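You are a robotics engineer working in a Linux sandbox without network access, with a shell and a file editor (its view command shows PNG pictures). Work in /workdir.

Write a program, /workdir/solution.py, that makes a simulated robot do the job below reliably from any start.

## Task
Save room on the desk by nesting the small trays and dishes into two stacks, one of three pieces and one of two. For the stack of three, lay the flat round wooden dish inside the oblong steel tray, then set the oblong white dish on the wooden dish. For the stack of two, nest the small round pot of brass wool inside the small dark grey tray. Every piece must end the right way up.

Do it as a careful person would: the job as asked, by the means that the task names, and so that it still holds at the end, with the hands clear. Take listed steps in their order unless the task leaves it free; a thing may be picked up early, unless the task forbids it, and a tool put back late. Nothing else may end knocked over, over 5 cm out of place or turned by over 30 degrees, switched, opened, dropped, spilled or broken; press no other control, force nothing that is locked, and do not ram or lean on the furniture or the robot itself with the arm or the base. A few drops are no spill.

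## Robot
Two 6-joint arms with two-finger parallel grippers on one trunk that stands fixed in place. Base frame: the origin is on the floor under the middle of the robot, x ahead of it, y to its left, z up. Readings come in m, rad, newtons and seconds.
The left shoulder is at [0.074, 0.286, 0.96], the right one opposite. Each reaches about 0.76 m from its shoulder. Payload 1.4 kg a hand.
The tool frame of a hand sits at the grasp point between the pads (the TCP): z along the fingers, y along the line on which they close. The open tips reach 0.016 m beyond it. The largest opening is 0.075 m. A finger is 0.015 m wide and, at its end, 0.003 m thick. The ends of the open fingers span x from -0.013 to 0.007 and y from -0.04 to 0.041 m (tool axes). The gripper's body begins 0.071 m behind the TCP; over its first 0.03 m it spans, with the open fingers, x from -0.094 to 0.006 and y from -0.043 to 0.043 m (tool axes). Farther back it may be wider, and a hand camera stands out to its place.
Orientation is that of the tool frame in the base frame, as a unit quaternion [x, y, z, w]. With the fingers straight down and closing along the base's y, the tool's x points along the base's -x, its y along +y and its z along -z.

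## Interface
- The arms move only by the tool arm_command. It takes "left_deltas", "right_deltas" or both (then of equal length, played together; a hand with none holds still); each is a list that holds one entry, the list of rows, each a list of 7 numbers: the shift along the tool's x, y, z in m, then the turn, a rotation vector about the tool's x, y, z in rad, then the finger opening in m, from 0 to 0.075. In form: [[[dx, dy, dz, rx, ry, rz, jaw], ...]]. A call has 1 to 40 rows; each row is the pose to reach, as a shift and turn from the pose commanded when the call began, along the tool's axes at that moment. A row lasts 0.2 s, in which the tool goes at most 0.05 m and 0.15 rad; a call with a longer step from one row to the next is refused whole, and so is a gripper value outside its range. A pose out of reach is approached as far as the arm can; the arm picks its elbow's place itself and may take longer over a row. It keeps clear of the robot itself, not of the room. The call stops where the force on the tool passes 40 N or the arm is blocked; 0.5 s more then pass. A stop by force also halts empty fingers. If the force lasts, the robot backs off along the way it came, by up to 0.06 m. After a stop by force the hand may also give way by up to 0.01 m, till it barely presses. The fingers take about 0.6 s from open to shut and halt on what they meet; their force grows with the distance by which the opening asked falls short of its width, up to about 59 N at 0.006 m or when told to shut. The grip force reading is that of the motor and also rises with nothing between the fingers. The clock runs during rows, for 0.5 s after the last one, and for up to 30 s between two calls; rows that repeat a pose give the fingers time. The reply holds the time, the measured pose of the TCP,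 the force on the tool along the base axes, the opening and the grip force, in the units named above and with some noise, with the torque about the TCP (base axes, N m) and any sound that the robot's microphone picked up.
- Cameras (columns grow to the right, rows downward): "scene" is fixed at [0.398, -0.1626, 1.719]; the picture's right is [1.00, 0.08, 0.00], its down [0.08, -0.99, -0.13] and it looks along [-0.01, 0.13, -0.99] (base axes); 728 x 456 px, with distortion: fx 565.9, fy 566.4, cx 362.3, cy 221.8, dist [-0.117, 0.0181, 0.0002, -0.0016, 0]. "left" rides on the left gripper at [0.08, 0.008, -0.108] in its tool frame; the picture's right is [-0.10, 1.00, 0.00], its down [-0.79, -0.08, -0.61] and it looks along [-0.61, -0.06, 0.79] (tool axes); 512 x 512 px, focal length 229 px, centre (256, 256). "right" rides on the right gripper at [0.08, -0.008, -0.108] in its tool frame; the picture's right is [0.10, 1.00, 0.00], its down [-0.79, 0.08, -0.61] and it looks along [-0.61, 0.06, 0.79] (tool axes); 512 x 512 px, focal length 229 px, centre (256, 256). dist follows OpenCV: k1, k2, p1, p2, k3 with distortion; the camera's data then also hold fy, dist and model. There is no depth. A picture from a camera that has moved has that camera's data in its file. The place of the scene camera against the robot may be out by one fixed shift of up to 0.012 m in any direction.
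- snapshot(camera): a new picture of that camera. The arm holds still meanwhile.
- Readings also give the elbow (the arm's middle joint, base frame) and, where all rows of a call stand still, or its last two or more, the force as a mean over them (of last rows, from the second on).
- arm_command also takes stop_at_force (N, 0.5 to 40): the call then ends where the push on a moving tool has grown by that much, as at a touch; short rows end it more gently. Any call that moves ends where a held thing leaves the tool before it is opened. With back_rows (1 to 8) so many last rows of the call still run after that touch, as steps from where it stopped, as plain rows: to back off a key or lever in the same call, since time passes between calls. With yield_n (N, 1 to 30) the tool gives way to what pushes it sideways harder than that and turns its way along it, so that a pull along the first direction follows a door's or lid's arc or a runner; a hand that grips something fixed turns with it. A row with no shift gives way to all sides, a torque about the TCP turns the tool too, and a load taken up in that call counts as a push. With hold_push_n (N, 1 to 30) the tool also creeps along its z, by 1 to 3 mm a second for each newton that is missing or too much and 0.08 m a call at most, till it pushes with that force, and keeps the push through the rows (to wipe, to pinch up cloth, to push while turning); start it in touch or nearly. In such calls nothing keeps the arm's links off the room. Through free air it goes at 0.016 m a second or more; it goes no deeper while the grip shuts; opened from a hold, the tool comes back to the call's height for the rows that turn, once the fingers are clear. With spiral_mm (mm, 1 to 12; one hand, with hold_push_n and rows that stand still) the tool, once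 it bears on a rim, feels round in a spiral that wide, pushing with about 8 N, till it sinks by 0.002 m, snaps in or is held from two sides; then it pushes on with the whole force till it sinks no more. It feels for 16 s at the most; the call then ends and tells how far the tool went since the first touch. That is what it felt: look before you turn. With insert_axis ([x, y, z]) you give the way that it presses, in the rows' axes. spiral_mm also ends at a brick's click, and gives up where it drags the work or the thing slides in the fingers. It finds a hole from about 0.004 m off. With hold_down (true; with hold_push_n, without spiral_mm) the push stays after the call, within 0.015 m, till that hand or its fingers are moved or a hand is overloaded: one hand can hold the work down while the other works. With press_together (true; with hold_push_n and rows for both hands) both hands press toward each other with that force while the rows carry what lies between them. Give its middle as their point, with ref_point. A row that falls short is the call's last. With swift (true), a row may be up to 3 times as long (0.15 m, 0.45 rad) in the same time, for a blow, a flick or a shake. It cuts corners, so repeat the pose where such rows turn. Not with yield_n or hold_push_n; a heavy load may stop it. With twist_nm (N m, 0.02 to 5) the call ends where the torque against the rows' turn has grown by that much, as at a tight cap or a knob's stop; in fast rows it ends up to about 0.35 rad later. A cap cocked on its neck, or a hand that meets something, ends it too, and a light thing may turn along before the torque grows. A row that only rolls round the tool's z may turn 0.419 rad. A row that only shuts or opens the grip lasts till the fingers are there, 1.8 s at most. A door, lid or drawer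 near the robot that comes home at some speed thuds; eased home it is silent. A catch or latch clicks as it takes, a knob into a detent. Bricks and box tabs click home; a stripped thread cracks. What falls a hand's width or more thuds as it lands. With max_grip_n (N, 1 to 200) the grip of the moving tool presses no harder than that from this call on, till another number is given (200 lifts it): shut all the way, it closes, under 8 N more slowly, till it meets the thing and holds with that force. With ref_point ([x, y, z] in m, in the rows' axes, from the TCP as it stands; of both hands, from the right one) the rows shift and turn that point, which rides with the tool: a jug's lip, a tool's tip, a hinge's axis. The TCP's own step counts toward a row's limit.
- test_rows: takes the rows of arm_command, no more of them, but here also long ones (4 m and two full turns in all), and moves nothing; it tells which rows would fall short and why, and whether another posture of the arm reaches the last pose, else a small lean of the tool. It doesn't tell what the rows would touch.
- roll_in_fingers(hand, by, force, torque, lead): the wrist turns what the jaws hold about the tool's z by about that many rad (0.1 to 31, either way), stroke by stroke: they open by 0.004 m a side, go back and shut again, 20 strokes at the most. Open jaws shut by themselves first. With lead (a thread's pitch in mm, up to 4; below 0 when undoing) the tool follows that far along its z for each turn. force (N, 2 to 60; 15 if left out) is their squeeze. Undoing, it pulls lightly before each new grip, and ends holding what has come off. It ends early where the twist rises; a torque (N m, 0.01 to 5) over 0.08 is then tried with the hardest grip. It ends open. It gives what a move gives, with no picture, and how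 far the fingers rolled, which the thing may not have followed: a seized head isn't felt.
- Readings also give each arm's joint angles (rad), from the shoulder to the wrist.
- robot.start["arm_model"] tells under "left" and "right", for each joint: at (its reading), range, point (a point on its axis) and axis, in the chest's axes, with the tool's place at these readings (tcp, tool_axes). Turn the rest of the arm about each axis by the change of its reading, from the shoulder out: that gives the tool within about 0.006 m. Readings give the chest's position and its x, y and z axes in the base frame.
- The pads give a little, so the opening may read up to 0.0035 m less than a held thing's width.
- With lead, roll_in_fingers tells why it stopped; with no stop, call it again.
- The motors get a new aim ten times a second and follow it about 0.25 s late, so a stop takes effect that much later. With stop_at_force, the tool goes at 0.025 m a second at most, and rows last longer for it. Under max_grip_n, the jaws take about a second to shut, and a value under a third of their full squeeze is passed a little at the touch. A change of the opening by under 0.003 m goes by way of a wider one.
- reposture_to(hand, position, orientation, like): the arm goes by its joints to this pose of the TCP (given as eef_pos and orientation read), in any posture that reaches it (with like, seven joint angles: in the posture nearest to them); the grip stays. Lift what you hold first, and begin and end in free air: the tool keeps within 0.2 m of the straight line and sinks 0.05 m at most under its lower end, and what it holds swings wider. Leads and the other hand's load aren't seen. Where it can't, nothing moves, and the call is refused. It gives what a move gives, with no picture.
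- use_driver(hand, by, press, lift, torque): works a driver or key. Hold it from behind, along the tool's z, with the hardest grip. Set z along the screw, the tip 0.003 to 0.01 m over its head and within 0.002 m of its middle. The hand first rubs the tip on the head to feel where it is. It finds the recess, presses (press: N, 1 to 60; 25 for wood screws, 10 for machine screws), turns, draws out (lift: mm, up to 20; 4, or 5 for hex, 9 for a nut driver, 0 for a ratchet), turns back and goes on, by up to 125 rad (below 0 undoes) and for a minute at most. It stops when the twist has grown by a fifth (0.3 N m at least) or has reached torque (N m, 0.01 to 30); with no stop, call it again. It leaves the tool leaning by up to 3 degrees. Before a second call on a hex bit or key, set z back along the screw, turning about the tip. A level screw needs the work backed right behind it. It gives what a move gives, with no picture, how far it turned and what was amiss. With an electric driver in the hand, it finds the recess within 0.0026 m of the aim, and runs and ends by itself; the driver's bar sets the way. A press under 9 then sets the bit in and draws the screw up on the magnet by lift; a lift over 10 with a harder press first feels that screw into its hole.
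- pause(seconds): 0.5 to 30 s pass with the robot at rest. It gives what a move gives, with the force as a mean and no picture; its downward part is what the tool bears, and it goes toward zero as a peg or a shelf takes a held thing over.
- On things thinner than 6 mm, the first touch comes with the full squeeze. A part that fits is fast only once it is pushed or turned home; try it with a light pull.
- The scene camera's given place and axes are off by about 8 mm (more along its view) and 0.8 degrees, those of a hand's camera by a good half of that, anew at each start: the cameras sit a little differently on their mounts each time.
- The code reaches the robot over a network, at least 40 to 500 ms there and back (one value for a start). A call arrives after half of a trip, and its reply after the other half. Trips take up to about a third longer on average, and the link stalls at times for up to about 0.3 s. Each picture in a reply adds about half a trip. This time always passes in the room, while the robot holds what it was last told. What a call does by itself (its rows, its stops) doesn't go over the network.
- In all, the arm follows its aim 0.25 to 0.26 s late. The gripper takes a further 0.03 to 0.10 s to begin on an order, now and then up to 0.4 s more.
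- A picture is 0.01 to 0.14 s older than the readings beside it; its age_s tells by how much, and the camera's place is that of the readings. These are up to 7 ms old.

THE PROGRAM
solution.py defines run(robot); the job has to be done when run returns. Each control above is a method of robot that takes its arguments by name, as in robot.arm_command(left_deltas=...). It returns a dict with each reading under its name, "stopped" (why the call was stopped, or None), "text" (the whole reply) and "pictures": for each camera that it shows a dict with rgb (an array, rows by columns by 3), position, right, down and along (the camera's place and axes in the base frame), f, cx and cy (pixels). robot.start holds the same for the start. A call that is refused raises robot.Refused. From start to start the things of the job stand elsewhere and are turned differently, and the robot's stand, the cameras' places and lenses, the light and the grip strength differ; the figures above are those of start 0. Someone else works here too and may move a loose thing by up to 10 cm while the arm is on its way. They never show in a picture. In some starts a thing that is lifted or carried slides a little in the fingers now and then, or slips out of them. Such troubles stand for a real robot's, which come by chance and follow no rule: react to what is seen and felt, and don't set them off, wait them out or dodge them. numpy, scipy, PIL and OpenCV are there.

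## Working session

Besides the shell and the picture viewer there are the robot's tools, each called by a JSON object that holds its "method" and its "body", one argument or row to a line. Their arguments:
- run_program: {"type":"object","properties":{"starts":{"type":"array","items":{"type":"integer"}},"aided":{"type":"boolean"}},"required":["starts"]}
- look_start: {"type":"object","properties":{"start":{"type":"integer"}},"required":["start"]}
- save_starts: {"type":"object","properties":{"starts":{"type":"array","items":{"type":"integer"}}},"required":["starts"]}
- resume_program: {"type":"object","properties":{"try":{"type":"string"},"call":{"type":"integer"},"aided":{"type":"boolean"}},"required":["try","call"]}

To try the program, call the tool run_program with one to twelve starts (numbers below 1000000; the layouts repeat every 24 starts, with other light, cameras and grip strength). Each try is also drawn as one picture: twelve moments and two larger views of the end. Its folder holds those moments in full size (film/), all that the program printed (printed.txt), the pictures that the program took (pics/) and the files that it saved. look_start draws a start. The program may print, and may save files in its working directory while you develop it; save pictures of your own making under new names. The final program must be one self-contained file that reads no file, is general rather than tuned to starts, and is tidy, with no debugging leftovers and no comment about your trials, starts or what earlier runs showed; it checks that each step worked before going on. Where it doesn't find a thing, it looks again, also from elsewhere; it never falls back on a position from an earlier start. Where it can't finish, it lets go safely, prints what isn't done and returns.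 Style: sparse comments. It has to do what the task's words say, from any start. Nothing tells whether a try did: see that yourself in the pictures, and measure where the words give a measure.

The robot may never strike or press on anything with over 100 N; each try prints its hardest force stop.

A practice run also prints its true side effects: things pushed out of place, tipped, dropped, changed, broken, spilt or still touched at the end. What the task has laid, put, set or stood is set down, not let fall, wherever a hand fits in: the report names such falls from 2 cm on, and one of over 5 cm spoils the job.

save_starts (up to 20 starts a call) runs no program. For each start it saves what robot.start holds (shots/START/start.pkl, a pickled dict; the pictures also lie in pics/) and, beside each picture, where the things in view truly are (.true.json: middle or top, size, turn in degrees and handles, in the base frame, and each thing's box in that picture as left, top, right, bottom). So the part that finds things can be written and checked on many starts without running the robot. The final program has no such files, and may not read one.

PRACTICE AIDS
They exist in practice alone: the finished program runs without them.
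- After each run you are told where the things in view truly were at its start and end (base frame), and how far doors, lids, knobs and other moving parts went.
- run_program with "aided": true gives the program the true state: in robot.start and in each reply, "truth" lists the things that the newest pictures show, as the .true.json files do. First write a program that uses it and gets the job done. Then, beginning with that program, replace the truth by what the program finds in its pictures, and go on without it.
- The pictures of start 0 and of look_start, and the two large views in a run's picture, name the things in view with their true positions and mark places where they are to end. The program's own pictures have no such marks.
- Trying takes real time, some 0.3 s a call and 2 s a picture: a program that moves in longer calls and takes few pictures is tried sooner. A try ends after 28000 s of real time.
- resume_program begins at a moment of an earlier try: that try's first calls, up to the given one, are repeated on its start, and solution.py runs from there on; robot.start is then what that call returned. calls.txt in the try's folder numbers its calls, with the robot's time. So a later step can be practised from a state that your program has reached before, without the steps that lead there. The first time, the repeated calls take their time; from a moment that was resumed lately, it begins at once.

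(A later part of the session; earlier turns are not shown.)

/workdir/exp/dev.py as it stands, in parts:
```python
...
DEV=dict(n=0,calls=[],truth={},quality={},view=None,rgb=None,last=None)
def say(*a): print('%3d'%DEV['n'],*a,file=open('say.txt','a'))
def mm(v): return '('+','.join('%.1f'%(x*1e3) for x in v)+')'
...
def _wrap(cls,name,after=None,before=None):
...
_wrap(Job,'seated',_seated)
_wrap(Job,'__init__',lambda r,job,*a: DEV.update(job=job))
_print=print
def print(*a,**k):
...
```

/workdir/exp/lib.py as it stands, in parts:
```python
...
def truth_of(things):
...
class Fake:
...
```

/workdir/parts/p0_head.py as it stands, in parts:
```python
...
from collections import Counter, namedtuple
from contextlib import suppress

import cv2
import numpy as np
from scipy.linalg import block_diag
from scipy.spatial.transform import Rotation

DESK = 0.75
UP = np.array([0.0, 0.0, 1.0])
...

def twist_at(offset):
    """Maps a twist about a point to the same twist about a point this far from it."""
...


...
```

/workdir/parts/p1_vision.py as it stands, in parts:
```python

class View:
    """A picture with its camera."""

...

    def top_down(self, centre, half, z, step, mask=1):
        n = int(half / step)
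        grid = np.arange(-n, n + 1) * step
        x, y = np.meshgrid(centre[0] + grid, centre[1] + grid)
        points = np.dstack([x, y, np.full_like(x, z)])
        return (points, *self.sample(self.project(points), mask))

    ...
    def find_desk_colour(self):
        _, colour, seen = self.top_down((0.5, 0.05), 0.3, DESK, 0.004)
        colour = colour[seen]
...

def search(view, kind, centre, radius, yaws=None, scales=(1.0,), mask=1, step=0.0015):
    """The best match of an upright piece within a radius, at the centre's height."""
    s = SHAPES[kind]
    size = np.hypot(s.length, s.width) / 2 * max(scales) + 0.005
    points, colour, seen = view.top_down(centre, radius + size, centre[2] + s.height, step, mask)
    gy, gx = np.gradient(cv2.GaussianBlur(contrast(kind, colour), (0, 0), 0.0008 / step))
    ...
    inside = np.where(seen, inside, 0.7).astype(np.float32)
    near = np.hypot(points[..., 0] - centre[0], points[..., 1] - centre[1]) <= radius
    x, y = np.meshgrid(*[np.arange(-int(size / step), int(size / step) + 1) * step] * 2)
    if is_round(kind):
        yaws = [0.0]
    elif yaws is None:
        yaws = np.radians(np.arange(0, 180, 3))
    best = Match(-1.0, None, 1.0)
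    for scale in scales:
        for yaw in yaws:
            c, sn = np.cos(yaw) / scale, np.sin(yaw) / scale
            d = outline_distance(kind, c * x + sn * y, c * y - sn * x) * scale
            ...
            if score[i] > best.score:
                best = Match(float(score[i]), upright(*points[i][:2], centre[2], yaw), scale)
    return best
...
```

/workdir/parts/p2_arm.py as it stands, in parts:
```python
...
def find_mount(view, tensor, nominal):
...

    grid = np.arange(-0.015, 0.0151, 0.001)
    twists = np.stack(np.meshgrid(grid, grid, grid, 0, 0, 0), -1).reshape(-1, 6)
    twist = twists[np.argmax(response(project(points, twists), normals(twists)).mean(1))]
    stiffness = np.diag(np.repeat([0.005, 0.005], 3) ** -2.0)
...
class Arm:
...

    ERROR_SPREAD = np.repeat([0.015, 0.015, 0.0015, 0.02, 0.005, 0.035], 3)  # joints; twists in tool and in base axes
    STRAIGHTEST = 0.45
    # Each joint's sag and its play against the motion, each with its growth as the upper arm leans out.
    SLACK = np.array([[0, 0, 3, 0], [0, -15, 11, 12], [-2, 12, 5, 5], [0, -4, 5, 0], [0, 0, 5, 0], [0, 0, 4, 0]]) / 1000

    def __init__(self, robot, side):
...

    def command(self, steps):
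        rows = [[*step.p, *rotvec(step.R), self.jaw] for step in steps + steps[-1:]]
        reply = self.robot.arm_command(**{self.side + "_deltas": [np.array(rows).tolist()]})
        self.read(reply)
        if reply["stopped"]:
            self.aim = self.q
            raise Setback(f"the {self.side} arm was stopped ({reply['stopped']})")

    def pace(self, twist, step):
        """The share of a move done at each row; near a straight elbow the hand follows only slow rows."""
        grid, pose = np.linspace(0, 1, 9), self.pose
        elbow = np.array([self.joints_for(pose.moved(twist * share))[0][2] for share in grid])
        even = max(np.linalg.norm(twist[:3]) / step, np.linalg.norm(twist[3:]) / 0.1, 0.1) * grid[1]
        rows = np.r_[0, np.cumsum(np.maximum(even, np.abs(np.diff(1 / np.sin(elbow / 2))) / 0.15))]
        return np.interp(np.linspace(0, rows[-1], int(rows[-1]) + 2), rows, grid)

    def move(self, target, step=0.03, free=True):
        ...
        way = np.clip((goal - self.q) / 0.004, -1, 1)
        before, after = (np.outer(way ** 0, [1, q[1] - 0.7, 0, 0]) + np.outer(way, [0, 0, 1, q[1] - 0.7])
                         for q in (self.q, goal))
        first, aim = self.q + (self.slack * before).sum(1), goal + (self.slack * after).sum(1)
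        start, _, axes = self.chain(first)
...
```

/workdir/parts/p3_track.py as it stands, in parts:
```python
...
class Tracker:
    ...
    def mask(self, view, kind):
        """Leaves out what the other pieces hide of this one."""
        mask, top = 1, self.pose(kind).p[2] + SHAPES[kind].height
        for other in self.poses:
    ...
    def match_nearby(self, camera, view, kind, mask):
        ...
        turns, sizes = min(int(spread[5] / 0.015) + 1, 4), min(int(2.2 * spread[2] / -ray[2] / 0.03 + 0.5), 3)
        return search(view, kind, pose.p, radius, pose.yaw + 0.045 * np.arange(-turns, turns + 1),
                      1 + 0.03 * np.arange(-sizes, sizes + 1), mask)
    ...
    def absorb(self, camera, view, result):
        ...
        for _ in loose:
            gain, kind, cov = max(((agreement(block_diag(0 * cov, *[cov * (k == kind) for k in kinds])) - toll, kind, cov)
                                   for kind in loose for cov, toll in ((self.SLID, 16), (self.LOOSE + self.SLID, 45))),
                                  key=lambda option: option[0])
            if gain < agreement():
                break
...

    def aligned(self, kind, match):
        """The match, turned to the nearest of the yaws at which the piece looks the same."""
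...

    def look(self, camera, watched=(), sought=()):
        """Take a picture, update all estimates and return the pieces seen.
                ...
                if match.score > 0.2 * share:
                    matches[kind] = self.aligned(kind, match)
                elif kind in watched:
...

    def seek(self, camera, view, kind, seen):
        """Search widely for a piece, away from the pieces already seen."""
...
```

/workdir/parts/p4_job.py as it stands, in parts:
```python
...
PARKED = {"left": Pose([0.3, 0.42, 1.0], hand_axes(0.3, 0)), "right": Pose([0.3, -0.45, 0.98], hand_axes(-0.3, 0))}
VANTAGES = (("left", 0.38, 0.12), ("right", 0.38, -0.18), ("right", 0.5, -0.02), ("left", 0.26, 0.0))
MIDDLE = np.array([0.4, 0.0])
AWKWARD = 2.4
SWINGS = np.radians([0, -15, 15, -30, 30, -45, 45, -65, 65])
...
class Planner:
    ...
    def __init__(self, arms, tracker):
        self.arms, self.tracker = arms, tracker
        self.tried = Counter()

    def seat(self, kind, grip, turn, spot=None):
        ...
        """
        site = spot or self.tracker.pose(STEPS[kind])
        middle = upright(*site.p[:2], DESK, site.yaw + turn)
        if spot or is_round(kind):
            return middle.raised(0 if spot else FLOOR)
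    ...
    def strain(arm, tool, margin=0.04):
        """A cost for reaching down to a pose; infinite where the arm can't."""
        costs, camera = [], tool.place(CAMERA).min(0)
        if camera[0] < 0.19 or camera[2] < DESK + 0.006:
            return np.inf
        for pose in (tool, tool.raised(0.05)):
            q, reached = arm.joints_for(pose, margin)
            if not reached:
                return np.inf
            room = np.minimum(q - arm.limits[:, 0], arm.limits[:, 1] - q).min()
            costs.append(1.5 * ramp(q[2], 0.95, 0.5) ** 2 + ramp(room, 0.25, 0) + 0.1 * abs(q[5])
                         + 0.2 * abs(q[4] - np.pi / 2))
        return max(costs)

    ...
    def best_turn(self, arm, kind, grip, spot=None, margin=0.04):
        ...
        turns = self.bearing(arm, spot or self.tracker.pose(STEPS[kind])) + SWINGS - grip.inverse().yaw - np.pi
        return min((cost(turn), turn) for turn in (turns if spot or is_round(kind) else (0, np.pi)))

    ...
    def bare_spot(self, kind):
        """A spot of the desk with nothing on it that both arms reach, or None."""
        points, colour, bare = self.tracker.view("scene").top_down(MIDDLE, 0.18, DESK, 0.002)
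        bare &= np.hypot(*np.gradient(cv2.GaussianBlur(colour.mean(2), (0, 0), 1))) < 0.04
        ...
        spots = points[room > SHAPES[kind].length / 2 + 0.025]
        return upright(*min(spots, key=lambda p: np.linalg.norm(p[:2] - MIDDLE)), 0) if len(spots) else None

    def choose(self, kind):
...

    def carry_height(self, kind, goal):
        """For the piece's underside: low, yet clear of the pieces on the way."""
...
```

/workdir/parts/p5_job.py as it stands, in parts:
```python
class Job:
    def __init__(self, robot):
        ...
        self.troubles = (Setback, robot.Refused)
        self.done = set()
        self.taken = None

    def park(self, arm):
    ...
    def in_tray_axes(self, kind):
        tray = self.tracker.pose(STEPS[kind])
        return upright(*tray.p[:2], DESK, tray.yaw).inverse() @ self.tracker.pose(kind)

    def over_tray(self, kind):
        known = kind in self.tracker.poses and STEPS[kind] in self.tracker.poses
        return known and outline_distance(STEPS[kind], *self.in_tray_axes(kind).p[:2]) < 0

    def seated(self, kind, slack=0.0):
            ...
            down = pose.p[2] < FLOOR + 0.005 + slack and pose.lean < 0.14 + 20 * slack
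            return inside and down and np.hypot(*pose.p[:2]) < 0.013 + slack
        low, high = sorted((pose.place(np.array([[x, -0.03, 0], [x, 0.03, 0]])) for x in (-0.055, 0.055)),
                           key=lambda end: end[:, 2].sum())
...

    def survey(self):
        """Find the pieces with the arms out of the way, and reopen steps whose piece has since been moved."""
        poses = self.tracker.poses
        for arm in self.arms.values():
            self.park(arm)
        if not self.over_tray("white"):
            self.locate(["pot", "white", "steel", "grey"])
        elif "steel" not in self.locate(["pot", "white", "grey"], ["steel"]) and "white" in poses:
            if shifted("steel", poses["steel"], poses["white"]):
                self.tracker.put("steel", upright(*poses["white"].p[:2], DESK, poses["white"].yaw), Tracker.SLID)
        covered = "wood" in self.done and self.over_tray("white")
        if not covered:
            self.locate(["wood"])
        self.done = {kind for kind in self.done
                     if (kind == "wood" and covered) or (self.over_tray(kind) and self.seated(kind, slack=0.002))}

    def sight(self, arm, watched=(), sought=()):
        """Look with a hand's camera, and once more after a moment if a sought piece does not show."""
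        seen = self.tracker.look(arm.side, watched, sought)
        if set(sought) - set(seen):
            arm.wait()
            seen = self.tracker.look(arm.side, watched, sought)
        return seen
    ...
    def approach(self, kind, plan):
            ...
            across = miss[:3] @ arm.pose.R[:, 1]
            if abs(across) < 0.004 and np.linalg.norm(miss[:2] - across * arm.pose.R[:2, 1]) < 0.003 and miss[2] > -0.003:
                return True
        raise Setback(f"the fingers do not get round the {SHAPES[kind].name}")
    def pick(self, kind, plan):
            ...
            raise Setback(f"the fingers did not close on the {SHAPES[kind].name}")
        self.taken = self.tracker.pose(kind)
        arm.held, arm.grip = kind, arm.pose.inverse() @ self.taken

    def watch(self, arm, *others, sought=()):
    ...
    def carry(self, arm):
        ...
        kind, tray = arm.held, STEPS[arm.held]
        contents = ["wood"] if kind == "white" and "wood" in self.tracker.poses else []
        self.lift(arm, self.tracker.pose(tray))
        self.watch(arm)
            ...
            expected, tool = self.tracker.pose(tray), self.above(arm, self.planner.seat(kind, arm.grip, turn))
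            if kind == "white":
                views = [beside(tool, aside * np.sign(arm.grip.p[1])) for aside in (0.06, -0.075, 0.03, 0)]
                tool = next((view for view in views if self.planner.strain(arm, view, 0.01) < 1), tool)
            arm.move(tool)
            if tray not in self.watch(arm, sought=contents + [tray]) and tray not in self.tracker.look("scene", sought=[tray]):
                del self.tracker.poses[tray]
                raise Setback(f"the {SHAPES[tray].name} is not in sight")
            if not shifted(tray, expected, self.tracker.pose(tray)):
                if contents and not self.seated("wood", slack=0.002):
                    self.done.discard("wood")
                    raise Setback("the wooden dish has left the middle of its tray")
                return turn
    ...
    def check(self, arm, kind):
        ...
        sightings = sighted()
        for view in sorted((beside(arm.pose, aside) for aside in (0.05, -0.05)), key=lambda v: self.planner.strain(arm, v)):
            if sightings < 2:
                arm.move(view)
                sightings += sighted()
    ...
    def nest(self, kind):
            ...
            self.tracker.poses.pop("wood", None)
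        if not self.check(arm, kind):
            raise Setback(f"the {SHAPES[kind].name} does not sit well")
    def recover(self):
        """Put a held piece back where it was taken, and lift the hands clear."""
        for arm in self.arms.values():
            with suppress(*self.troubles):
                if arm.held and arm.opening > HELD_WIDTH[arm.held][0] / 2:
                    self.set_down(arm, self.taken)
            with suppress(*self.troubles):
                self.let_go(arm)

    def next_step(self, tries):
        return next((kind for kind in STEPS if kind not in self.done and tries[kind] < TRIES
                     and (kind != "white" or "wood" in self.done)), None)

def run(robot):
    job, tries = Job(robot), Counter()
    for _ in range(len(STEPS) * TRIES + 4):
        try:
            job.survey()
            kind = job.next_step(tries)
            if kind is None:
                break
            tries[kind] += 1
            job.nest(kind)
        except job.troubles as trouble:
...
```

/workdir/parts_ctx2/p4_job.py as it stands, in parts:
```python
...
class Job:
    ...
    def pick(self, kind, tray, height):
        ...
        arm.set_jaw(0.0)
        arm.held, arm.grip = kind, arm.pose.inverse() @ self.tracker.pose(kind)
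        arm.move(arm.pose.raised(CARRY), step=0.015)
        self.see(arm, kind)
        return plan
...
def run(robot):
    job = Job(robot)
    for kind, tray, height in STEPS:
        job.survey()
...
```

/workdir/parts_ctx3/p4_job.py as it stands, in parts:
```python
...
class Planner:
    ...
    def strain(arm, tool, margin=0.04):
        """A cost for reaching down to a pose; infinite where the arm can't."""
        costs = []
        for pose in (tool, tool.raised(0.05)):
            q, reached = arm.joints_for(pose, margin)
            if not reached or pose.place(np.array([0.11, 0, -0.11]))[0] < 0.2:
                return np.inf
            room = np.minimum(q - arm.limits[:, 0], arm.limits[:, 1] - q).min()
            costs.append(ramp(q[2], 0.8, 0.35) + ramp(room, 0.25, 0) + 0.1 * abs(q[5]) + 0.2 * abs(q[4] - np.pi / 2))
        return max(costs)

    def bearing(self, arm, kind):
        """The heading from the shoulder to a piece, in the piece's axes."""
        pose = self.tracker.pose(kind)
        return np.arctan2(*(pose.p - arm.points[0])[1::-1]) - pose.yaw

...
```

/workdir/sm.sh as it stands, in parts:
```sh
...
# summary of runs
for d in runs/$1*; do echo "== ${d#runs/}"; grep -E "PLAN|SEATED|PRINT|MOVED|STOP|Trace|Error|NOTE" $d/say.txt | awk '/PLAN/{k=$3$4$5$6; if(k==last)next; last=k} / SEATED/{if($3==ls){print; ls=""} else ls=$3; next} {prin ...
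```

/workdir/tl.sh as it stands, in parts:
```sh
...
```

```bash
cd /workdir; cp -r parts parts_ctx4; python - <<'E'
import re
def sub(f,a,b,n=1):
    s=open(f).read(); assert s.count(a)>=1,(f,a); assert n==0 or s.count(a)==n,(f,a,s.count(a)); open(f,'w').write(s.replace(a,b))
f='parts/p0_head.py'
sub(f,"from contextlib import suppress\n","from contextlib import suppress\nfrom itertools import product\n")
sub(f,"from scipy.linalg import block_diag\n","from scipy.linalg import block_diag\nfrom scipy.optimize import linprog\n")
sub(f,'''def twist_at(offset):''','''def levelled(pose):
    return upright(*pose.p[:2], DESK, pose.yaw)


def twist_at(offset):''')
f='parts/p1_vision.py'
sub(f,'''    def top_down(self, centre, half, z, step, mask=1):
        n = int(half / step)
        grid = np.arange(-n, n + 1) * step
        x, y = np.meshgrid(centre[0] + grid, centre[1] + grid)
        points = np.dstack([x, y, np.full_like(x, z)])
''','''    def top_down(self, plane, half, step, mask=1):
        x, y = grid(half, step)
        points = plane.place(np.dstack([x, y, 0 * x]))
''')
sub(f,'''class View:''','''def grid(half, step):
    return np.meshgrid(*[np.arange(-int(half / step), int(half / step) + 1) * step] * 2)


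class View:''')
sub(f,"self.top_down((0.5, 0.05), 0.3, DESK, 0.004)","self.top_down(upright(0.5, 0.05, DESK, 0), 0.3, 0.004)")
sub(f,'''def search(view, kind, centre, radius, yaws=None, scales=(1.0,), mask=1, step=0.0015):
    """The best match of an upright piece within a radius, at the centre's height."""
''','''def search(view, kind, around, radius, yaws, scales=(1.0,), mask=1, step=0.0015):
    """The best match of a piece that is shifted and turned within the plane of a pose."""
''')
sub(f,"view.top_down(centre, radius + size, centre[2] + s.height, step, mask)","view.top_down(around @ upright(0, 0, s.height, 0), radius + size, step, mask)")
sub(f,'''    near = np.hypot(points[..., 0] - centre[0], points[..., 1] - centre[1]) <= radius
    x, y = np.meshgrid(*[np.arange(-int(size / step), int(size / step) + 1) * step] * 2)
    if is_round(kind):
        yaws = [0.0]
    elif yaws is None:
        yaws = np.radians(np.arange(0, 180, 3))
''','''    near = np.hypot(*grid(radius + size, step)) <= radius
    x, y = grid(size, step)
''')
sub(f,"        for yaw in yaws:\n","        for yaw in [0.0] if is_round(kind) else yaws:\n")
sub(f,"best = Match(float(score[i]), upright(*points[i][:2], centre[2], yaw), scale)","best = Match(score[i], Pose(points[i], around.R) @ upright(0, 0, -s.height, yaw), scale)")

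f='parts/p2_arm.py'
sub(f,'''    def command(self, steps):
        rows = [[*step.p, *rotvec(step.R), self.jaw] for step in steps + steps[-1:]]
        reply = self.robot.arm_command(**{self.side + "_deltas": [np.array(rows).tolist()]})
        self.read(reply)
        if reply["stopped"]:
            self.aim = self.q
            raise Setback(f"the {self.side} arm was stopped ({reply['stopped']})")
''','''    def send(self, steps):
        rows = [[*step.p, *rotvec(step.R), self.jaw] for step in steps + steps[-1:]]
        reply = self.robot.arm_command(**{self.side + "_deltas": [np.array(rows).tolist()]})
        self.read(reply)
        return reply

    def command(self, steps):
        reply = self.send(steps)
        trouble = reply["stopped"]
        if not trouble and "out of reach" in reply["text"]:
            trouble, away = "out of reach", np.array([0.4, self.reading.p[1], 1.05]) - self.reading.p
            self.send([upright(*0.02 * away @ self.reading.R / np.linalg.norm(away), 0)])
        if trouble:
            self.aim = self.q
            raise Setback(f"the {self.side} arm was stopped ({trouble})")
''')
sub(f,'''        grid, pose = np.linspace(0, 1, 9), self.pose
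        elbow = np.array([self.joints_for(pose.moved(twist * share))[0][2] for share in grid])
        even = max(np.linalg.norm(twist[:3]) / step, np.linalg.norm(twist[3:]) / 0.1, 0.1) * grid[1]
''','''        shares, pose = np.linspace(0, 1, 9), self.pose
        elbow = np.array([self.joints_for(pose.moved(twist * share))[0][2] for share in shares])
        even = max(np.linalg.norm(twist[:3]) / step, np.linalg.norm(twist[3:]) / 0.1, 0.1) * shares[1]
''')
sub(f,"rows, grid)","rows, shares)")
sub(f,'''    grid = np.arange(-0.015, 0.0151, 0.001)
    twists = np.stack(np.meshgrid(grid, grid, grid, 0, 0, 0), -1).reshape(-1, 6)
''','''    twists = np.stack(np.meshgrid(*[np.arange(-0.015, 0.0151, 0.001)] * 3, 0, 0, 0), -1).reshape(-1, 6)
''')
sub(f,'''        before, after = (np.outer(way ** 0, [1, q[1] - 0.7, 0, 0]) + np.outer(way, [0, 0, 1, q[1] - 0.7])
                         for q in (self.q, goal))
''','''        before, after = ([1, q[1] - 0.7, 0, 0] + np.outer(way, [0, 0, 1, q[1] - 0.7]) for q in (self.q, goal))
''')
sub(f,'''    SLACK = np.array([[0, 0, 3, 0], [0, -15, 11, 12], [-2, 12, 5, 5], [0, -4, 5, 0], [0, 0, 5, 0], [0, 0, 4, 0]]) / 1000
''','''    SLACK = 0.001 * np.array([[0, 0, 3, 0], [0, -15, 11, 12], [-2, 12, 5, 5],
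                              [0, -4, 5, 0], [0, 0, 5, 0], [0, 0, 4, 0]])
''')
sub(f,'''    ERROR_SPREAD = np.repeat([0.015, 0.015, 0.0015, 0.02, 0.005, 0.035], 3)  # joints; twists in tool and in base axes
''','''    # Six joint offsets, a twist in tool axes and one in base axes.
    ERROR_SPREAD = np.repeat([0.015, 0.015, 0.0015, 0.02, 0.005, 0.035], 3)
''')

f='parts/p3_track.py'
sub(f,"mask, top = 1, self.pose(kind).p[2] + SHAPES[kind].height","mask, top = 1, hull(kind, self.pose(kind))[:, 2].max()")
sub(f,"return search(view, kind, pose.p, radius, pose.yaw + 0.045 * np.arange(-turns, turns + 1),","return search(view, kind, pose, radius, 0.045 * np.arange(-turns, turns + 1),")
s=open(f).read()
a=s.index("    def aligned(self"); b=s.index("    def look(self")
s=s[:a]+s[b:]
s=s.replace("matches[kind] = self.aligned(kind, match)","matches[kind] = match")
a=s.index("    def seek(self")
s=s[:a]+'''    def resting(self, kind, pose):
        """How a piece that drops here comes to lie on the desk and on the other pieces."""
        level = levelled(pose)
        rims = [outline(other, self.pose(other))[0] for other in self.poses if other != kind and not self.holder(other)]
        rims = level.inverse().place(np.vstack([np.zeros((0, 3))] + rims))
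        x, y, z = np.r_[RIMS[kind][0] * [1, 1, 0], rims[outline_distance(kind, *rims.T[:2]) < -0.002]].T
        along, across, height = linprog([0, 0, 1], -np.c_[x, y, np.ones_like(x)], -z, bounds=(None, None)).x
        return level @ Pose(height * UP, rot(np.arctan([across, -along, 0])))

    def candidates(self, camera, view, kind, mask):
        """Poses at which a piece may lie; one that was handled may have dropped onto another."""
        handled, areas = kind in self.handled, []
        if kind in self.poses:
            areas.append((self.poses[kind].p[:2], 0.135))
        if camera == "scene":
            areas.append(((0.47, -0.03), 0.38))
        elif not areas:
            areas.append((self.arms[camera].pose.p[:2], 0.2))
        for (centre, radius), height in product(areas, (0, 0.01, 0.02) if handled else (0,)):
            match = search(view, kind, upright(*centre, DESK + height, 0), radius, np.arange(60) * np.pi / 60, mask=mask)
            if match.score > (0.15 if handled else 0.25):
                yield self.resting(kind, match.pose) if handled else match.pose

    def seek(self, camera, view, kind, seen=()):
        """Search widely for a piece, away from the pieces already seen."""
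        handled, mask = kind in self.handled, 1
        for other in seen:
            may_hold_it = handled or (is_round(kind) and SHAPES[other].length > SHAPES[kind].length)
            if self.holder(other) or not may_hold_it:
                mask = mask * view.shadow(hull(other, self.pose(other)), 0)
        poses, cov, spread = dict(self.poses), self.cov.copy(), self.SLID + self.LOOSE * handled
        best, quality = None, self.SURE[kind] + 0.15
        for guess in list(self.candidates(camera, view, kind, mask)):
            self.put(kind, guess, spread)
            if self.share_in_view(view, kind, mask, False) > 0.6:
                result = self.measure(camera, view, {kind: self.match_nearby(camera, view, kind, mask)}, {kind: mask})
                if result and result.quality[kind] > quality:
                    best, quality = (guess, result), result.quality[kind]
        self.poses, self.cov = poses, cov
        if best:
            self.put(kind, best[0], spread)
            self.absorb(camera, view, best[1])
        return best is not None
'''
open(f,'w').write(s)
sub(f,'''            gain, kind, cov = max(((agreement(block_diag(0 * cov, *[cov * (k == kind) for k in kinds])) - toll, kind, cov)
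                                   for kind in loose for cov, toll in ((self.SLID, 16), (self.LOOSE + self.SLID, 45))),
                                  key=lambda option: option[0])
''','''            options = [(agreement(block_diag(0 * cov, *[cov * (k == kind) for k in kinds])) - toll, kind, cov)
                       for kind in loose for cov, toll in ((self.SLID, 16), (self.LOOSE + self.SLID, 45))]
            gain, kind, cov = max(options, key=lambda option: option[0])
''')

f='parts/p4_job.py'
sub(f,'''VANTAGES = (("left", 0.38, 0.12), ("right", 0.38, -0.18), ("right", 0.5, -0.02), ("left", 0.26, 0.0))
MIDDLE = np.array([0.4, 0.0])
''','''VANTAGES = (("left", 0.36, 0.1), ("right", 0.38, -0.15), ("right", 0.54, -0.24), ("left", 0.52, 0.06))
MIDDLE = upright(0.4, 0.0, DESK, 0)
BEAM_FRONT, BEAM_TOP = 0.18, 0.885  # the robot's own cross-beam, with a margin
''')
sub(f,'''        site = spot or self.tracker.pose(STEPS[kind])
        middle = upright(*site.p[:2], DESK, site.yaw + turn)
''','''        middle = levelled(spot or self.tracker.pose(STEPS[kind])) @ upright(0, 0, 0, turn)
''')
sub(f,'''        costs, camera = [], tool.place(CAMERA).min(0)
        if camera[0] < 0.19 or camera[2] < DESK + 0.006:
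            return np.inf
        for pose in (tool, tool.raised(0.05)):
            q, reached = arm.joints_for(pose, margin)
            if not reached:
                return np.inf
            room = np.minimum(q - arm.limits[:, 0], arm.limits[:, 1] - q).min()
            costs.append(1.5 * ramp(q[2], 0.95, 0.5) ** 2 + ramp(room, 0.25, 0) + 0.1 * abs(q[5])
                         + 0.2 * abs(q[4] - np.pi / 2))
''','''        costs = []
        if tool.place(HAND)[:, 2].min() < DESK + 0.006:
            return np.inf
        for pose in (tool, tool.raised(0.05)):
            q, reached = arm.joints_for(pose, margin)
            hand = arm.chain(q)[0].place(HAND)
            gap = hand[hand[:, 2] < BEAM_TOP, 0].min(initial=1) - BEAM_FRONT
            if not reached or gap < 0:
                return np.inf
            room = np.minimum(q - arm.limits[:, 0], arm.limits[:, 1] - q).min()
            costs.append(1.5 * ramp(q[2], 0.95, 0.5) ** 2 + ramp(room, 0.25, 0) + 0.1 * abs(q[5])
                         + 0.2 * abs(q[4] - np.pi / 2) + 0.5 * ramp(gap, 0.025, 0))
''')
sub(f,"(turns if spot or is_round(kind) else (0, np.pi))","(turns if is_round(kind) else (0, np.pi))")
sub(f,"top_down(MIDDLE, 0.18, DESK, 0.002)","top_down(MIDDLE, 0.18, 0.002)")
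sub(f,'''        return upright(*min(spots, key=lambda p: np.linalg.norm(p[:2] - MIDDLE)), 0) if len(spots) else None
''','''        nearest = min(spots, key=lambda p: np.linalg.norm(p - MIDDLE.p), default=None)
        return None if nearest is None else upright(*nearest, self.tracker.pose(kind).yaw)
''')
sub(f,'''    def carry_height(self''','''    def refuge(self, arm):
        """Where a piece just taken can be put back: if in reach, where it last lay flat on the desk."""
        kind, pose = arm.held, self.tracker.pose(arm.held)
        if kind not in self.homes or pose.p[2] < DESK + 0.002:
            self.homes[kind] = pose
            return pose
        cost, turn = self.best_turn(arm, kind, arm.grip, self.homes[kind])
        return self.seat(kind, arm.grip, turn, self.homes[kind]) if cost < np.inf else pose

    def carry_height(self''')
sub(f,"        self.tried = Counter()\n","        self.tried, self.homes = Counter(), {}\n")
sub('parts/p2_arm.py',"TIPS = ","HAND = np.r_[PALM, CAMERA]\nTIPS = ")

f='parts/p5_job.py'
sub(f,'''        self.done = set()
        self.taken = None
''','''        self.done, self.tries = set(), Counter()
        self.refuge = self.dropped = None
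''')
sub(f,'''        tray = self.tracker.pose(STEPS[kind])
        return upright(*tray.p[:2], DESK, tray.yaw).inverse() @ self.tracker.pose(kind)

    def over_tray(self, kind):
        known = kind in self.tracker.poses and STEPS[kind] in self.tracker.poses
        return known and outline_distance(STEPS[kind], *self.in_tray_axes(kind).p[:2]) < 0
''','''        return levelled(self.tracker.pose(STEPS[kind])).inverse() @ self.tracker.pose(kind)

    def over_tray(self, kind, margin=0.0):
        known = kind in self.tracker.poses and STEPS[kind] in self.tracker.poses
        return known and outline_distance(STEPS[kind], *self.in_tray_axes(kind).p[:2]) < margin
''')
sub(f,"            return inside and down and np.hypot(*pose.p[:2]) < 0.013 + slack\n","            return inside and down and (np.hypot(*pose.p[:2]) < 0.013 + slack or self.tries[kind] >= TRIES - 2)\n")
s=open(f).read()
a=s.index("    def survey(self"); b=s.index("    def sight(self")
s=s[:a]+'''    def survey(self):
        """Find the pieces with the arms out of the way, and reopen steps whose piece has since been moved."""
        tracker = self.tracker
        for arm in self.arms.values():
            self.park(arm)
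        if self.dropped:
            tracker.seek("scene", tracker.view("scene"), self.dropped)
            self.dropped = None
        if not self.over_tray("white", margin=0.025):
            self.locate(["pot", "white", "steel", "grey"])
        elif "steel" not in self.locate(["pot", "white", "grey"], ["steel"]) and "white" in self.done:
            if "white" in tracker.poses and shifted("steel", tracker.pose("steel"), tracker.pose("white")):
                tracker.put("steel", levelled(tracker.pose("white")), Tracker.SLID)
        covered = "wood" in self.done and self.over_tray("white", margin=0.025)
        if covered:
            tracker.poses.pop("wood", None)
        else:
            self.locate(["wood"])
        self.done = {kind for kind in self.done
                     if (kind == "wood" and covered) or (self.over_tray(kind) and self.seated(kind, slack=0.002))}

'''+s[b:]
open(f,'w').write(s)
sub(f,'''            if abs(across) < 0.004 and np.linalg.norm(miss[:2] - across * arm.pose.R[:2, 1]) < 0.003 and miss[2] > -0.003:
''','''            along = np.linalg.norm(miss[:2] - across * arm.pose.R[:2, 1])
            if abs(across) < 0.004 and along < 0.003 and miss[2] > -0.003:
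''')
sub(f,'''        self.taken = self.tracker.pose(kind)
        arm.held, arm.grip = kind, arm.pose.inverse() @ self.taken
''','''        arm.held, arm.grip = kind, arm.pose.inverse() @ self.tracker.pose(kind)
        self.refuge = self.planner.refuge(arm)
''')
sub(f,'''        contents = ["wood"] if kind == "white" and "wood" in self.tracker.poses else []
''','''        contents = ["wood"] if kind == "white" else []
        if contents and "wood" not in self.tracker.poses:
            self.tracker.put("wood", self.tracker.pose(tray).raised(FLOOR), Tracker.SLID)
''')
sub(f,'''            if tray not in self.watch(arm, sought=contents + [tray]) and tray not in self.tracker.look("scene", sought=[tray]):
''','''            seen = self.watch(arm, sought=contents + [tray])
            if tray not in seen and tray not in self.tracker.look("scene", sought=[tray]):
''')
sub(f,'''                if contents and not self.seated("wood", slack=0.002):
                    self.done.discard("wood")
''','''                if contents and "wood" in seen and not self.seated("wood", slack=0.002):
''')
sub(f,'''        for view in sorted((beside(arm.pose, aside) for aside in (0.05, -0.05)), key=lambda v: self.planner.strain(arm, v)):
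            if sightings < 2:
''','''        views = [beside(arm.pose, aside) for aside in (0.05, -0.05)]
        for view in sorted(views, key=lambda view: self.planner.strain(arm, view)):
            if sightings < 2 and self.planner.strain(arm, view, 0.0) < np.inf:
''')
sub(f,'''        """Put a held piece back where it was taken, and lift the hands clear."""
        for arm in self.arms.values():
            with suppress(*self.troubles):
                if arm.held and arm.opening > HELD_WIDTH[arm.held][0] / 2:
                    self.set_down(arm, self.taken)
            with suppress(*self.troubles):
                self.let_go(arm)

    def next_step(self, tries):
        return next((kind for kind in STEPS if kind not in self.done and tries[kind] < TRIES
''','''        """Put a held piece back down, and lift the hands clear."""
        for arm in self.arms.values():
            with suppress(*self.troubles):
                if arm.held and arm.opening > HELD_WIDTH[arm.held][0] / 2:
                    self.set_down(arm, self.refuge)
            self.dropped = arm.held or self.dropped
            with suppress(*self.troubles):
                if arm.jaw < OPEN or arm.pose.p[2] < DESK + 0.11:
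                    self.let_go(arm)

    def next_step(self):
        return next((kind for kind in STEPS if kind not in self.done and self.tries[kind] < TRIES
''')
sub(f,"    job, tries = Job(robot), Counter()\n","    job = Job(robot)\n")
sub(f,"job.next_step(tries)","job.next_step()")
sub(f,"            tries[kind] += 1\n","            job.tries[kind] += 1\n")
E
./build.sh exp/dev.py; awk 'length>120' parts/p*.py; cat exp/lib.py; grep -h "look s" runs/01[89]*/say.txt | awk '$1<=4' | grep -oE "(wood|pot|white|steel|grey) q[0-9.]+" | sort | awk '{if(!($1 in m)){m[$1]=$2; print}}'
```

```text
            match = search(view, kind, upright(*centre, DESK + height, 0), radius, np.arange(60) * np.pi / 60, mask=mask)
import sys,json,pickle,glob,time,os; sys.path.insert(0,'.')
from tools_sheet import sheet
for f in sorted(glob.glob('parts/p*.py')): exec(compile(open(f).read(),f,'exec'))
np.set_printoptions(precision=3,suppress=True,linewidth=200)
NAMES={'wood':'small wooden dish','steel':'steel rod tray','white':'weighing dish','pot':'brass wool tip cleaner','grey':'small grey tray'}
def truth_of(things):
    T={t['name']:t for t in things}
    return {k:np.array([*T[n]['centre'][:2],np.radians(T[n]['yaw'])]) for k,n in NAMES.items() if n in T}
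class Fake:
    Refused=KeyboardInterrupt
    def __init__(s,start): s.start=start
grey q0.75
pot q0.81
steel q0.71
white q0.92
wood q0.55
```

```bash
cd /workdir; python - <<'E'
def sub(f,a,b,n=1):
    s=open(f).read(); assert s.count(a)==n,(f,a,s.count(a)); open(f,'w').write(s.replace(a,b))
f='parts/p3_track.py'
sub(f,"radius, np.arange(60) * np.pi / 60, mask=mask)","radius, self.YAWS, mask=mask)")
sub(f,"    DRIFT = ","    YAWS = np.radians(np.arange(0, 180, 3))\n    DRIFT = ")
sub(f,'best, quality = None, self.SURE[kind] + 0.15','best, quality = None, self.SURE[kind] + (0.1 if camera == "scene" else 0.15)')
sub('parts/p5_job.py','''        if kind == "white":
            self.tracker.poses.pop("wood", None)
        if not self.check''','''        if not self.check''')
E
cat > exp/drop.py <<'E'

# ---- practice only: let pieces go on the way, to rehearse the recovery ----
DROPS=dict(wood=2,white=2,pot=2)
_carry=Job.carry
def carry(job,arm):
    kind=arm.held; tr=job.tracker
    rng=DEV.setdefault('rng',np.random.default_rng(int(abs(tr.pose(kind).p[0])*1e7)))
    if DROPS[kind]>0:
        DROPS[kind]-=1
        job.lift(arm,tr.pose(STEPS[kind])); job.watch(arm)
        cost,turn=job.planner.best_turn(arm,kind,arm.grip,margin=0.01)
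        seat=job.planner.seat(kind,arm.grip,turn); tool=job.above(arm,seat)
        home=job.planner.homes[kind]; d=(home.p-seat.p)*[1,1,0]; L=np.linalg.norm(d); d=rot(UP*rng.normal()*0.35)@d/L
        r=rng.uniform(0.01,0.085 if kind!='pot' else 0.06); tw=tool.twist_to(arm.pose)
        target=tool.moved(np.r_[d*r,0,0,(tw[5]*min(r/L,1) if kind=='white' else 0)+rng.normal()*0.1])
        if job.planner.strain(arm,target,0.01)==np.inf: target=tool
        arm.move(target); say('PRINT INJECT drop',kind,'r %.0f'%(r*1e3))
        arm.set_jaw(min(arm.opening+0.015,OPEN)); arm.move(arm.pose.raised(0.025)); arm.set_jaw(0.0)
        raise Setback('let go for practice')
    return _carry(job,arm)
Job.carry=carry
E
python - <<'E'
s=open('/workdir/exp/dev.py').read()
s=s.replace("_wrap(Job,'__init__'","""def _sought(r,tr,camera,view,kind,seen=()):
    if kind in tr.handled:
        t=DEV['truth'].get(kind); p=tr.poses.get(kind)
        say('SEEK',camera[0],kind,*(['q%.2f z%.1f l%.0f'%(DEV['quality'][kind],(p.p[2]-DESK)*1e3,np.degrees(p.lean)),'e'+mm(p.place(UP*SHAPES[kind].height/2)-t['centre'])+' T%s'%t['tilt'] if t else ''] if r else ['none', 'T%s'%t['tilt'] if t else 'unseen']))
_wrap(Tracker,'seek',_sought)
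_wrap(Job,'__init__'""")
open('/workdir/exp/dev.py','w').write(s)
s=open('/workdir/sm.sh').read().replace('"PLAN|SEATED','"SEEK|PLAN|SEATED'); open('/workdir/sm.sh','w').write(s)
E
./build.sh exp/dev.py exp/drop.py; for f in runs/01[89]*/say.txt; do grep -m1 "look s" $f | grep -oE "(wood|pot|white|steel|grey) (q[0-9.]+|MISSING)" | tr '\n' ' '; grep -m2 "look s" $f | tail -1| grep -oE "(wood) (q[0-9.]+|MISSING)"; done; cat exp/pl.py | head -30
```

```text
pot q0.81 white q0.92 steel q0.71 grey q0.75 wood MISSING
pot q0.98 white q0.98 steel q0.87 grey q0.99 wood q0.67
pot q0.97 white q0.99 steel q0.81 grey q0.92 wood MISSING
pot q1.00 white q0.98 steel q1.00 grey q0.99 wood q0.70
pot q1.00 white q0.99 steel q0.87 grey q0.99 wood MISSING
pot q0.87 white q1.00 steel q0.81 grey q0.98 wood MISSING
pot q1.00 white q0.97 steel q0.95 grey q0.89 wood q0.57
pot q1.00 white q0.99 steel q0.98 grey q0.99 wood q0.58
pot q0.98 white q0.95 steel q0.94 grey q0.99 wood MISSING
pot q1.00 white q0.98 steel q0.93 grey q0.92 wood MISSING
pot q0.93 white q0.97 steel q0.99 grey q0.99 wood MISSING
pot q0.98 white q0.99 steel q1.00 grey q0.99 wood q0.55
pot q0.97 white q0.97 steel q0.97 grey q0.98 wood MISSING
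pot q1.00 white q1.00 steel q0.89 grey q0.98 wood MISSING
pot q1.00 white q0.98 steel q0.94 grey q0.93 wood MISSING
exec(open('exp/lib.py').read())
for n in (map(int,sys.argv[1:]) if len(sys.argv)>1 else range(24)):
    st=pickle.load(open(f'shots/{n}/start.pkl','rb')); Arm.links=lambda s: []; T={}
    for f in glob.glob(f'shots/{n}/pics/*.true.json'): T.update(truth_of(json.load(open(f))['things']))
    job=Job(Fake(st)); job.tracker.poses={k:upright(t[0],t[1],DESK,t[2]) for k,t in T.items()}; out=[]; t0=time.time()
    for kind,tray in STEPS.items():
        if kind not in T or tray not in T: out.append('?'); continue
        job.tracker.robot.snapshot=lambda camera: st
        p=job.planner.choose(kind)
        if not p.arm: out.append(kind+' NONE'); continue
        if p.spot: out.append('SPOT %s'%p.spot.p[:2])
        c,turn=job.planner.best_turn(p.arm,kind,p.grip,p.spot); seat=job.planner.seat(kind,p.grip,turn,p.spot)
        a=job.tracker.pose(kind)@p.grip.inverse(); b=seat@p.grip.inverse()
        out.append('%s %s c%.1f t%.0f e%.2f,%.2f d%.2f,%.2f'%(kind[:2],p.arm.side[0],p.cost,np.degrees(p.style[2]),p.arm.joints_for(a.raised(.05))[0][2],p.arm.joints_for(b.raised(.05))[0][2],*[np.linalg.norm((x.p-p.arm.points[0])[:2]) for x in (a,b)]))
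        job.tracker.poses[kind]=job.planner.seat(kind,p.grip,turn)
    print(n,' | '.join(out),'%.1fs'%(time.time()-t0),flush=True)
```

```bash
cd /workdir; for r in 019_start27 019_start29 018_start4; do W=150 ./tl.sh $r 0 12 | cut -c1-130; done; python vs.py 019_start27:4 019_start29:4 018_start4:4 019_start33:4 -k 2 -s 0.55
```

```text
  1   move l to (300.0,420.0,250.0) err (-2.7,0.5,-0.7) (0.2,0.1,0.5) e1.59 F [-2.7, -1.7, -1.8] open 75.3 
  2   move r to (300.0,-450.0,230.0) err (-0.2,-1.3,-0.5) (0.1,0.1,-0.3) e1.60 F [-2.7, 0.2, -1.7] open 75.0 
  3 look s pot q0.98 z0.0 l0.0 e(-15.6,-2.9,0.0) T0|white q0.95 z0.0 l0.0 e(-16.6,-2.3,0.0)-0.0 T0|steel q0.94 z-0.0 l0.0 e(-15.6,
  4 look s wood MISSING|pot|white|steel|grey
  5   move l to (380.0,120.0,170.0) err (-3.8,-0.1,-3.6) (0.3,0.3,-0.3) e1.85 F [-2.9, 2.4, -0.2] open 75.3 
  6 look l wood q0.85 z0.0 l0.0 e(-4.7,4.5,0.5) T0|steel
  7   move l to (300.0,420.0,250.0) err (-1.8,-0.5,-0.8) (-0.8,-0.2,-0.2) e1.58 F [-2.7, -1.7, -0.5] open 75.3 
  7 PLAN wood  right tilt 15 family 0 cost 0.78
  8   move r to (500.1,-227.2,162.5) err (-0.1,2.0,-2.0) (0.4,-0.1,-0.1) e1.26 F [-6.1, -1.5, -1.5] open 75.0 
  9 look r wood q0.58 z0.0 l0.0 e(-2.8,2.6,0.5) T0|pot|grey
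  9 PLAN wood  right tilt 22 family 0 cost 0.88
 10   move r to (504.9,-228.5,92.2) err (-0.8,-0.7,-0.1) (-0.4,0.2,0.2) e1.58 F [7.9, 2.3, -0.9] open 75.0 
 11 look r wood q0.78 z0.0 l0.0 e(-2.7,2.3,0.5) T0|grey
 12   move r to (512.4,-227.6,53.7) err (-2.9,0.5,-1.5) (-0.4,0.6,0.2) e1.59 F [-4.1, -0.2, 1.2] open 70.9 
  1   move l to (300.0,420.0,250.0) err (-1.1,1.1,2.7) (0.1,-0.5,-0.1) e1.58 F [-2.7, -2.1, -2.0] open 75.1 
  2   move r to (300.0,-450.0,230.0) err (-0.5,0.8,-1.6) (0.1,0.2,-0.1) e1.61 F [-3.3, 1.5, -1.0] open 74.8 
  3 look s pot q1.00 z0.0 l0.0 e(-1.0,12.1,0.0) T0|white q0.98 z0.0 l0.0 e(-3.9,13.2,0.0)0.1 T0|steel q0.93 z-0.0 l0.0 e(-2.9,14.7
  4 look s wood MISSING|pot|white|steel|grey
  5   move l to (380.0,120.0,170.0) err (-2.4,-1.0,-3.2) (0.2,0.5,0.0) e1.83 F [-3.2, 2.6, -1.4] open 75.1 
  6 look l wood q0.77 z0.0 l0.0 e(0.2,8.0,0.5) T0|steel
  7   move l to (300.0,420.0,250.0) err (0.8,0.6,0.3) (0.2,-0.2,0.0) e1.58 F [-3.5, -2.1, -2.0] open 75.1 
  7 PLAN wood  right tilt 28 family 0 cost 1.26
  8   move r to (537.7,-237.3,156.2) err (-1.4,0.6,0.0) (0.4,0.2,-0.2) e1.44 F [-5.1, -1.0, -1.1] open 74.8 
  9 look r wood q0.70 z0.0 l0.0 e(-1.8,5.1,0.5) T0|pot|grey
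  9 PLAN wood  right tilt 28 family 0 cost 1.22
 10   move r to (551.9,-237.9,90.3) err (1.5,-1.1,1.1) (-0.1,-0.4,-0.1) e1.57 F [-1.9, -0.6, 1.8] open 74.8 
 11 look r wood q0.82 z0.0 l0.0 e(-2.5,5.2,0.5) T0
 12   move r to (560.6,-236.7,52.6) err (1.0,1.2,2.1) (0.0,-0.4,-0.0) e1.58 F [-0.4, -0.2, 1.2] open 71.1 
  1   move l to (300.0,420.0,250.0) err (-2.4,1.0,0.4) (0.5,0.3,-0.1) e1.59 F [-2.8, -2.0, -1.9] open 75.1 
  2   move r to (300.0,-450.0,230.0) err (-1.3,1.0,-0.2) (0.0,0.8,-0.2) e1.59 F [-2.7, 2.2, -1.8] open 74.9 
  3 look s pot q1.00 z-0.0 l0.0 e(9.4,8.8,-0.0) T0|white q0.98 z0.0 l0.0 e(9.3,8.6,0.0)0.4 T0|steel q1.00 z-0.0 l0.0 e(9.8,8.8,-0.
  4 look s wood q0.70 z0.0 l0.0 e(9.9,9.3,0.5) T0|pot|white|steel|grey
  4 PLAN wood  right tilt 38 family 0 cost 1.96
  5   move r to (627.1,-201.8,148.4) err (2.0,2.8,4.9) (0.9,-0.4,-0.1) e1.09 F [-6.4, -1.4, -1.9] open 74.9 
  6 look r wood q0.87 z0.0 l0.0 e(5.0,5.9,0.5) T0|grey
  6 PLAN wood  right tilt 38 family 0 cost 1.89
  7   move r to (643.5,-201.4,85.8) err (2.2,-0.7,2.3) (-0.4,-0.6,0.1) e1.14 F [1.1, 1.5, 1.6] open 74.9 
  8 look r wood q0.75 z0.0 l0.0 e(5.2,5.8,0.5) T0|grey
  9   move r to (655.7,-199.5,50.1) err (-0.6,-2.3,-0.3) (-0.3,0.1,-0.3) e1.09 F [-7.0, -1.1, 1.9] open 71.0 
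 10 MOVED wood (-74.0,-34.0,0.0) 0 T 0
 10 look r wood q0.77 z-0.0 l0.0 e(9.7,9.4,0.5) T0|grey
 11   move r to (639.9,-204.4,94.8) err (-1.2,0.8,-0.5) (-0.0,0.1,0.1) e1.16 F [11.5, 2.1, -1.0] open 71.0 
 12   move r to (552.9,-235.6,148.4) err (4.8,0.6,1.1) (-0.2,-0.3,0.1) e1.63 F [3.6, 1.6, 0.1] open 75.2 
```

```bash
cd /workdir; cat > exp/ws.py <<'E'
exec(open('exp/lib.py').read())
_fit=fit; F=[]
def fit(view,poses,prior,matches,masks):
    r=_fit(view,poses,prior,matches,masks); F.append((matches,r,poses,masks,view.pose)); return r
ims=[]
for f in sorted(glob.glob('runs/01[789]*/rec.pkl')):
    D=pickle.load(open(f,'rb')); rb=Fake(D['start']); arms={s:Arm(rb,s) for s in('left','right')}; tr=Tracker(rb,arms)
    L=[l for l in D['looks'] if l['camera']=='scene' and 'wood' in l['sought']]
    if not L: continue
    r=D['calls'][L[0]['n']-1][2]; rb.snapshot=lambda camera: r
    for s,a in arms.items(): a.q=L[0]['arms'][s]['q']
    seen=tr.look('scene',sought=['pot','white','steel','grey']); F.clear(); v=tr.view('scene'); ok=tr.seek('scene',v,'wood',seen)
    T=truth_of(r['truth'])['wood']; m,res,poses,masks,p0=F[0]
    print(f[5:-8],ok,'score %.2f q %.2f'%(m['wood'].score,res.quality['wood']),(m['wood'].pose.p[:2]-T[:2])*1e3,len(seen))
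    v.pose=p0.moved(res.twist[:6]); P=poses['wood'].moved(res.twist[6:]); u0=v.project(P.p).astype(int); K=5
    im=cv2.resize((255*(r['pictures']['scene']['rgb'][u0[1]-25:u0[1]+25,u0[0]-25:u0[0]+25,::-1]/255.)**0.7).astype('uint8'),None,fx=K,fy=K,interpolation=cv2.INTER_NEAREST)
    pts,tg,ac,st=find_edges(v,'wood',P,2,masks['wood'])
    for u,w,a in zip(tg,st,v.project(pts)): cv2.circle(im,np.round((u-u0+25.5)*K).astype(int),1,(0,int(255*w),255-int(255*w)) if np.linalg.norm(u-a)<1.2 else (255,0,0),-1)
    ims.append((im,f[9:-8]))
sheet([i for i,_ in ims[-15:]],5,'viz/a.jpg',1,[l for _,l in ims[-15:]])
E
python exp/ws.py
```

```text
017_start1 False score 0.59 q 0.40 [17.  0.] 4
017_start15 False score 0.71 q 0.45 [14.5 -4.5] 4
017_start16 True score 0.74 q 0.62 [-26.5  -3.5] 4
017_start18 False score 0.73 q 0.47 [10.  19.5] 4
017_start19 True score 0.74 q 0.53 [-5.5  5. ] 4
017_start6 False score 0.78 q 0.48 [ 7.  -3.5] 4
018_start1 False score 0.59 q 0.47 [17.  0.] 4
018_start16 True score 0.74 q 0.57 [-26.5  -3.5] 4
018_start18 False score 0.73 q 0.43 [10.  19.5] 4
018_start4 True score 0.75 q 0.57 [10.   8.5] 4
018_start6 False score 0.78 q 0.48 [ 7.  -3.5] 4
018_start7 False score 0.75 q 0.50 [-2.   5.5] 4
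019_start24 True score 0.76 q 0.57 [11.  3.] 4
019_start26 True score 0.74 q 0.58 [ 3.  11.5] 4
019_start27 False score 0.74 q 0.45 [-15.  -6.] 4
019_start29 False score 0.71 q 0.42 [ 0.  10.5] 4
019_start32 False score 0.73 q 0.42 [-8.  -3.5] 4
019_start33 True score 0.68 q 0.55 [-10.5  16. ] 4
019_start34 True score 0.75 q 0.52 [-15.  10.] 4
019_start35 False score 0.75 q 0.47 [10.   3.5] 4
019_start36 False score 0.69 q 0.42 [  2.5 -18. ] 4
```

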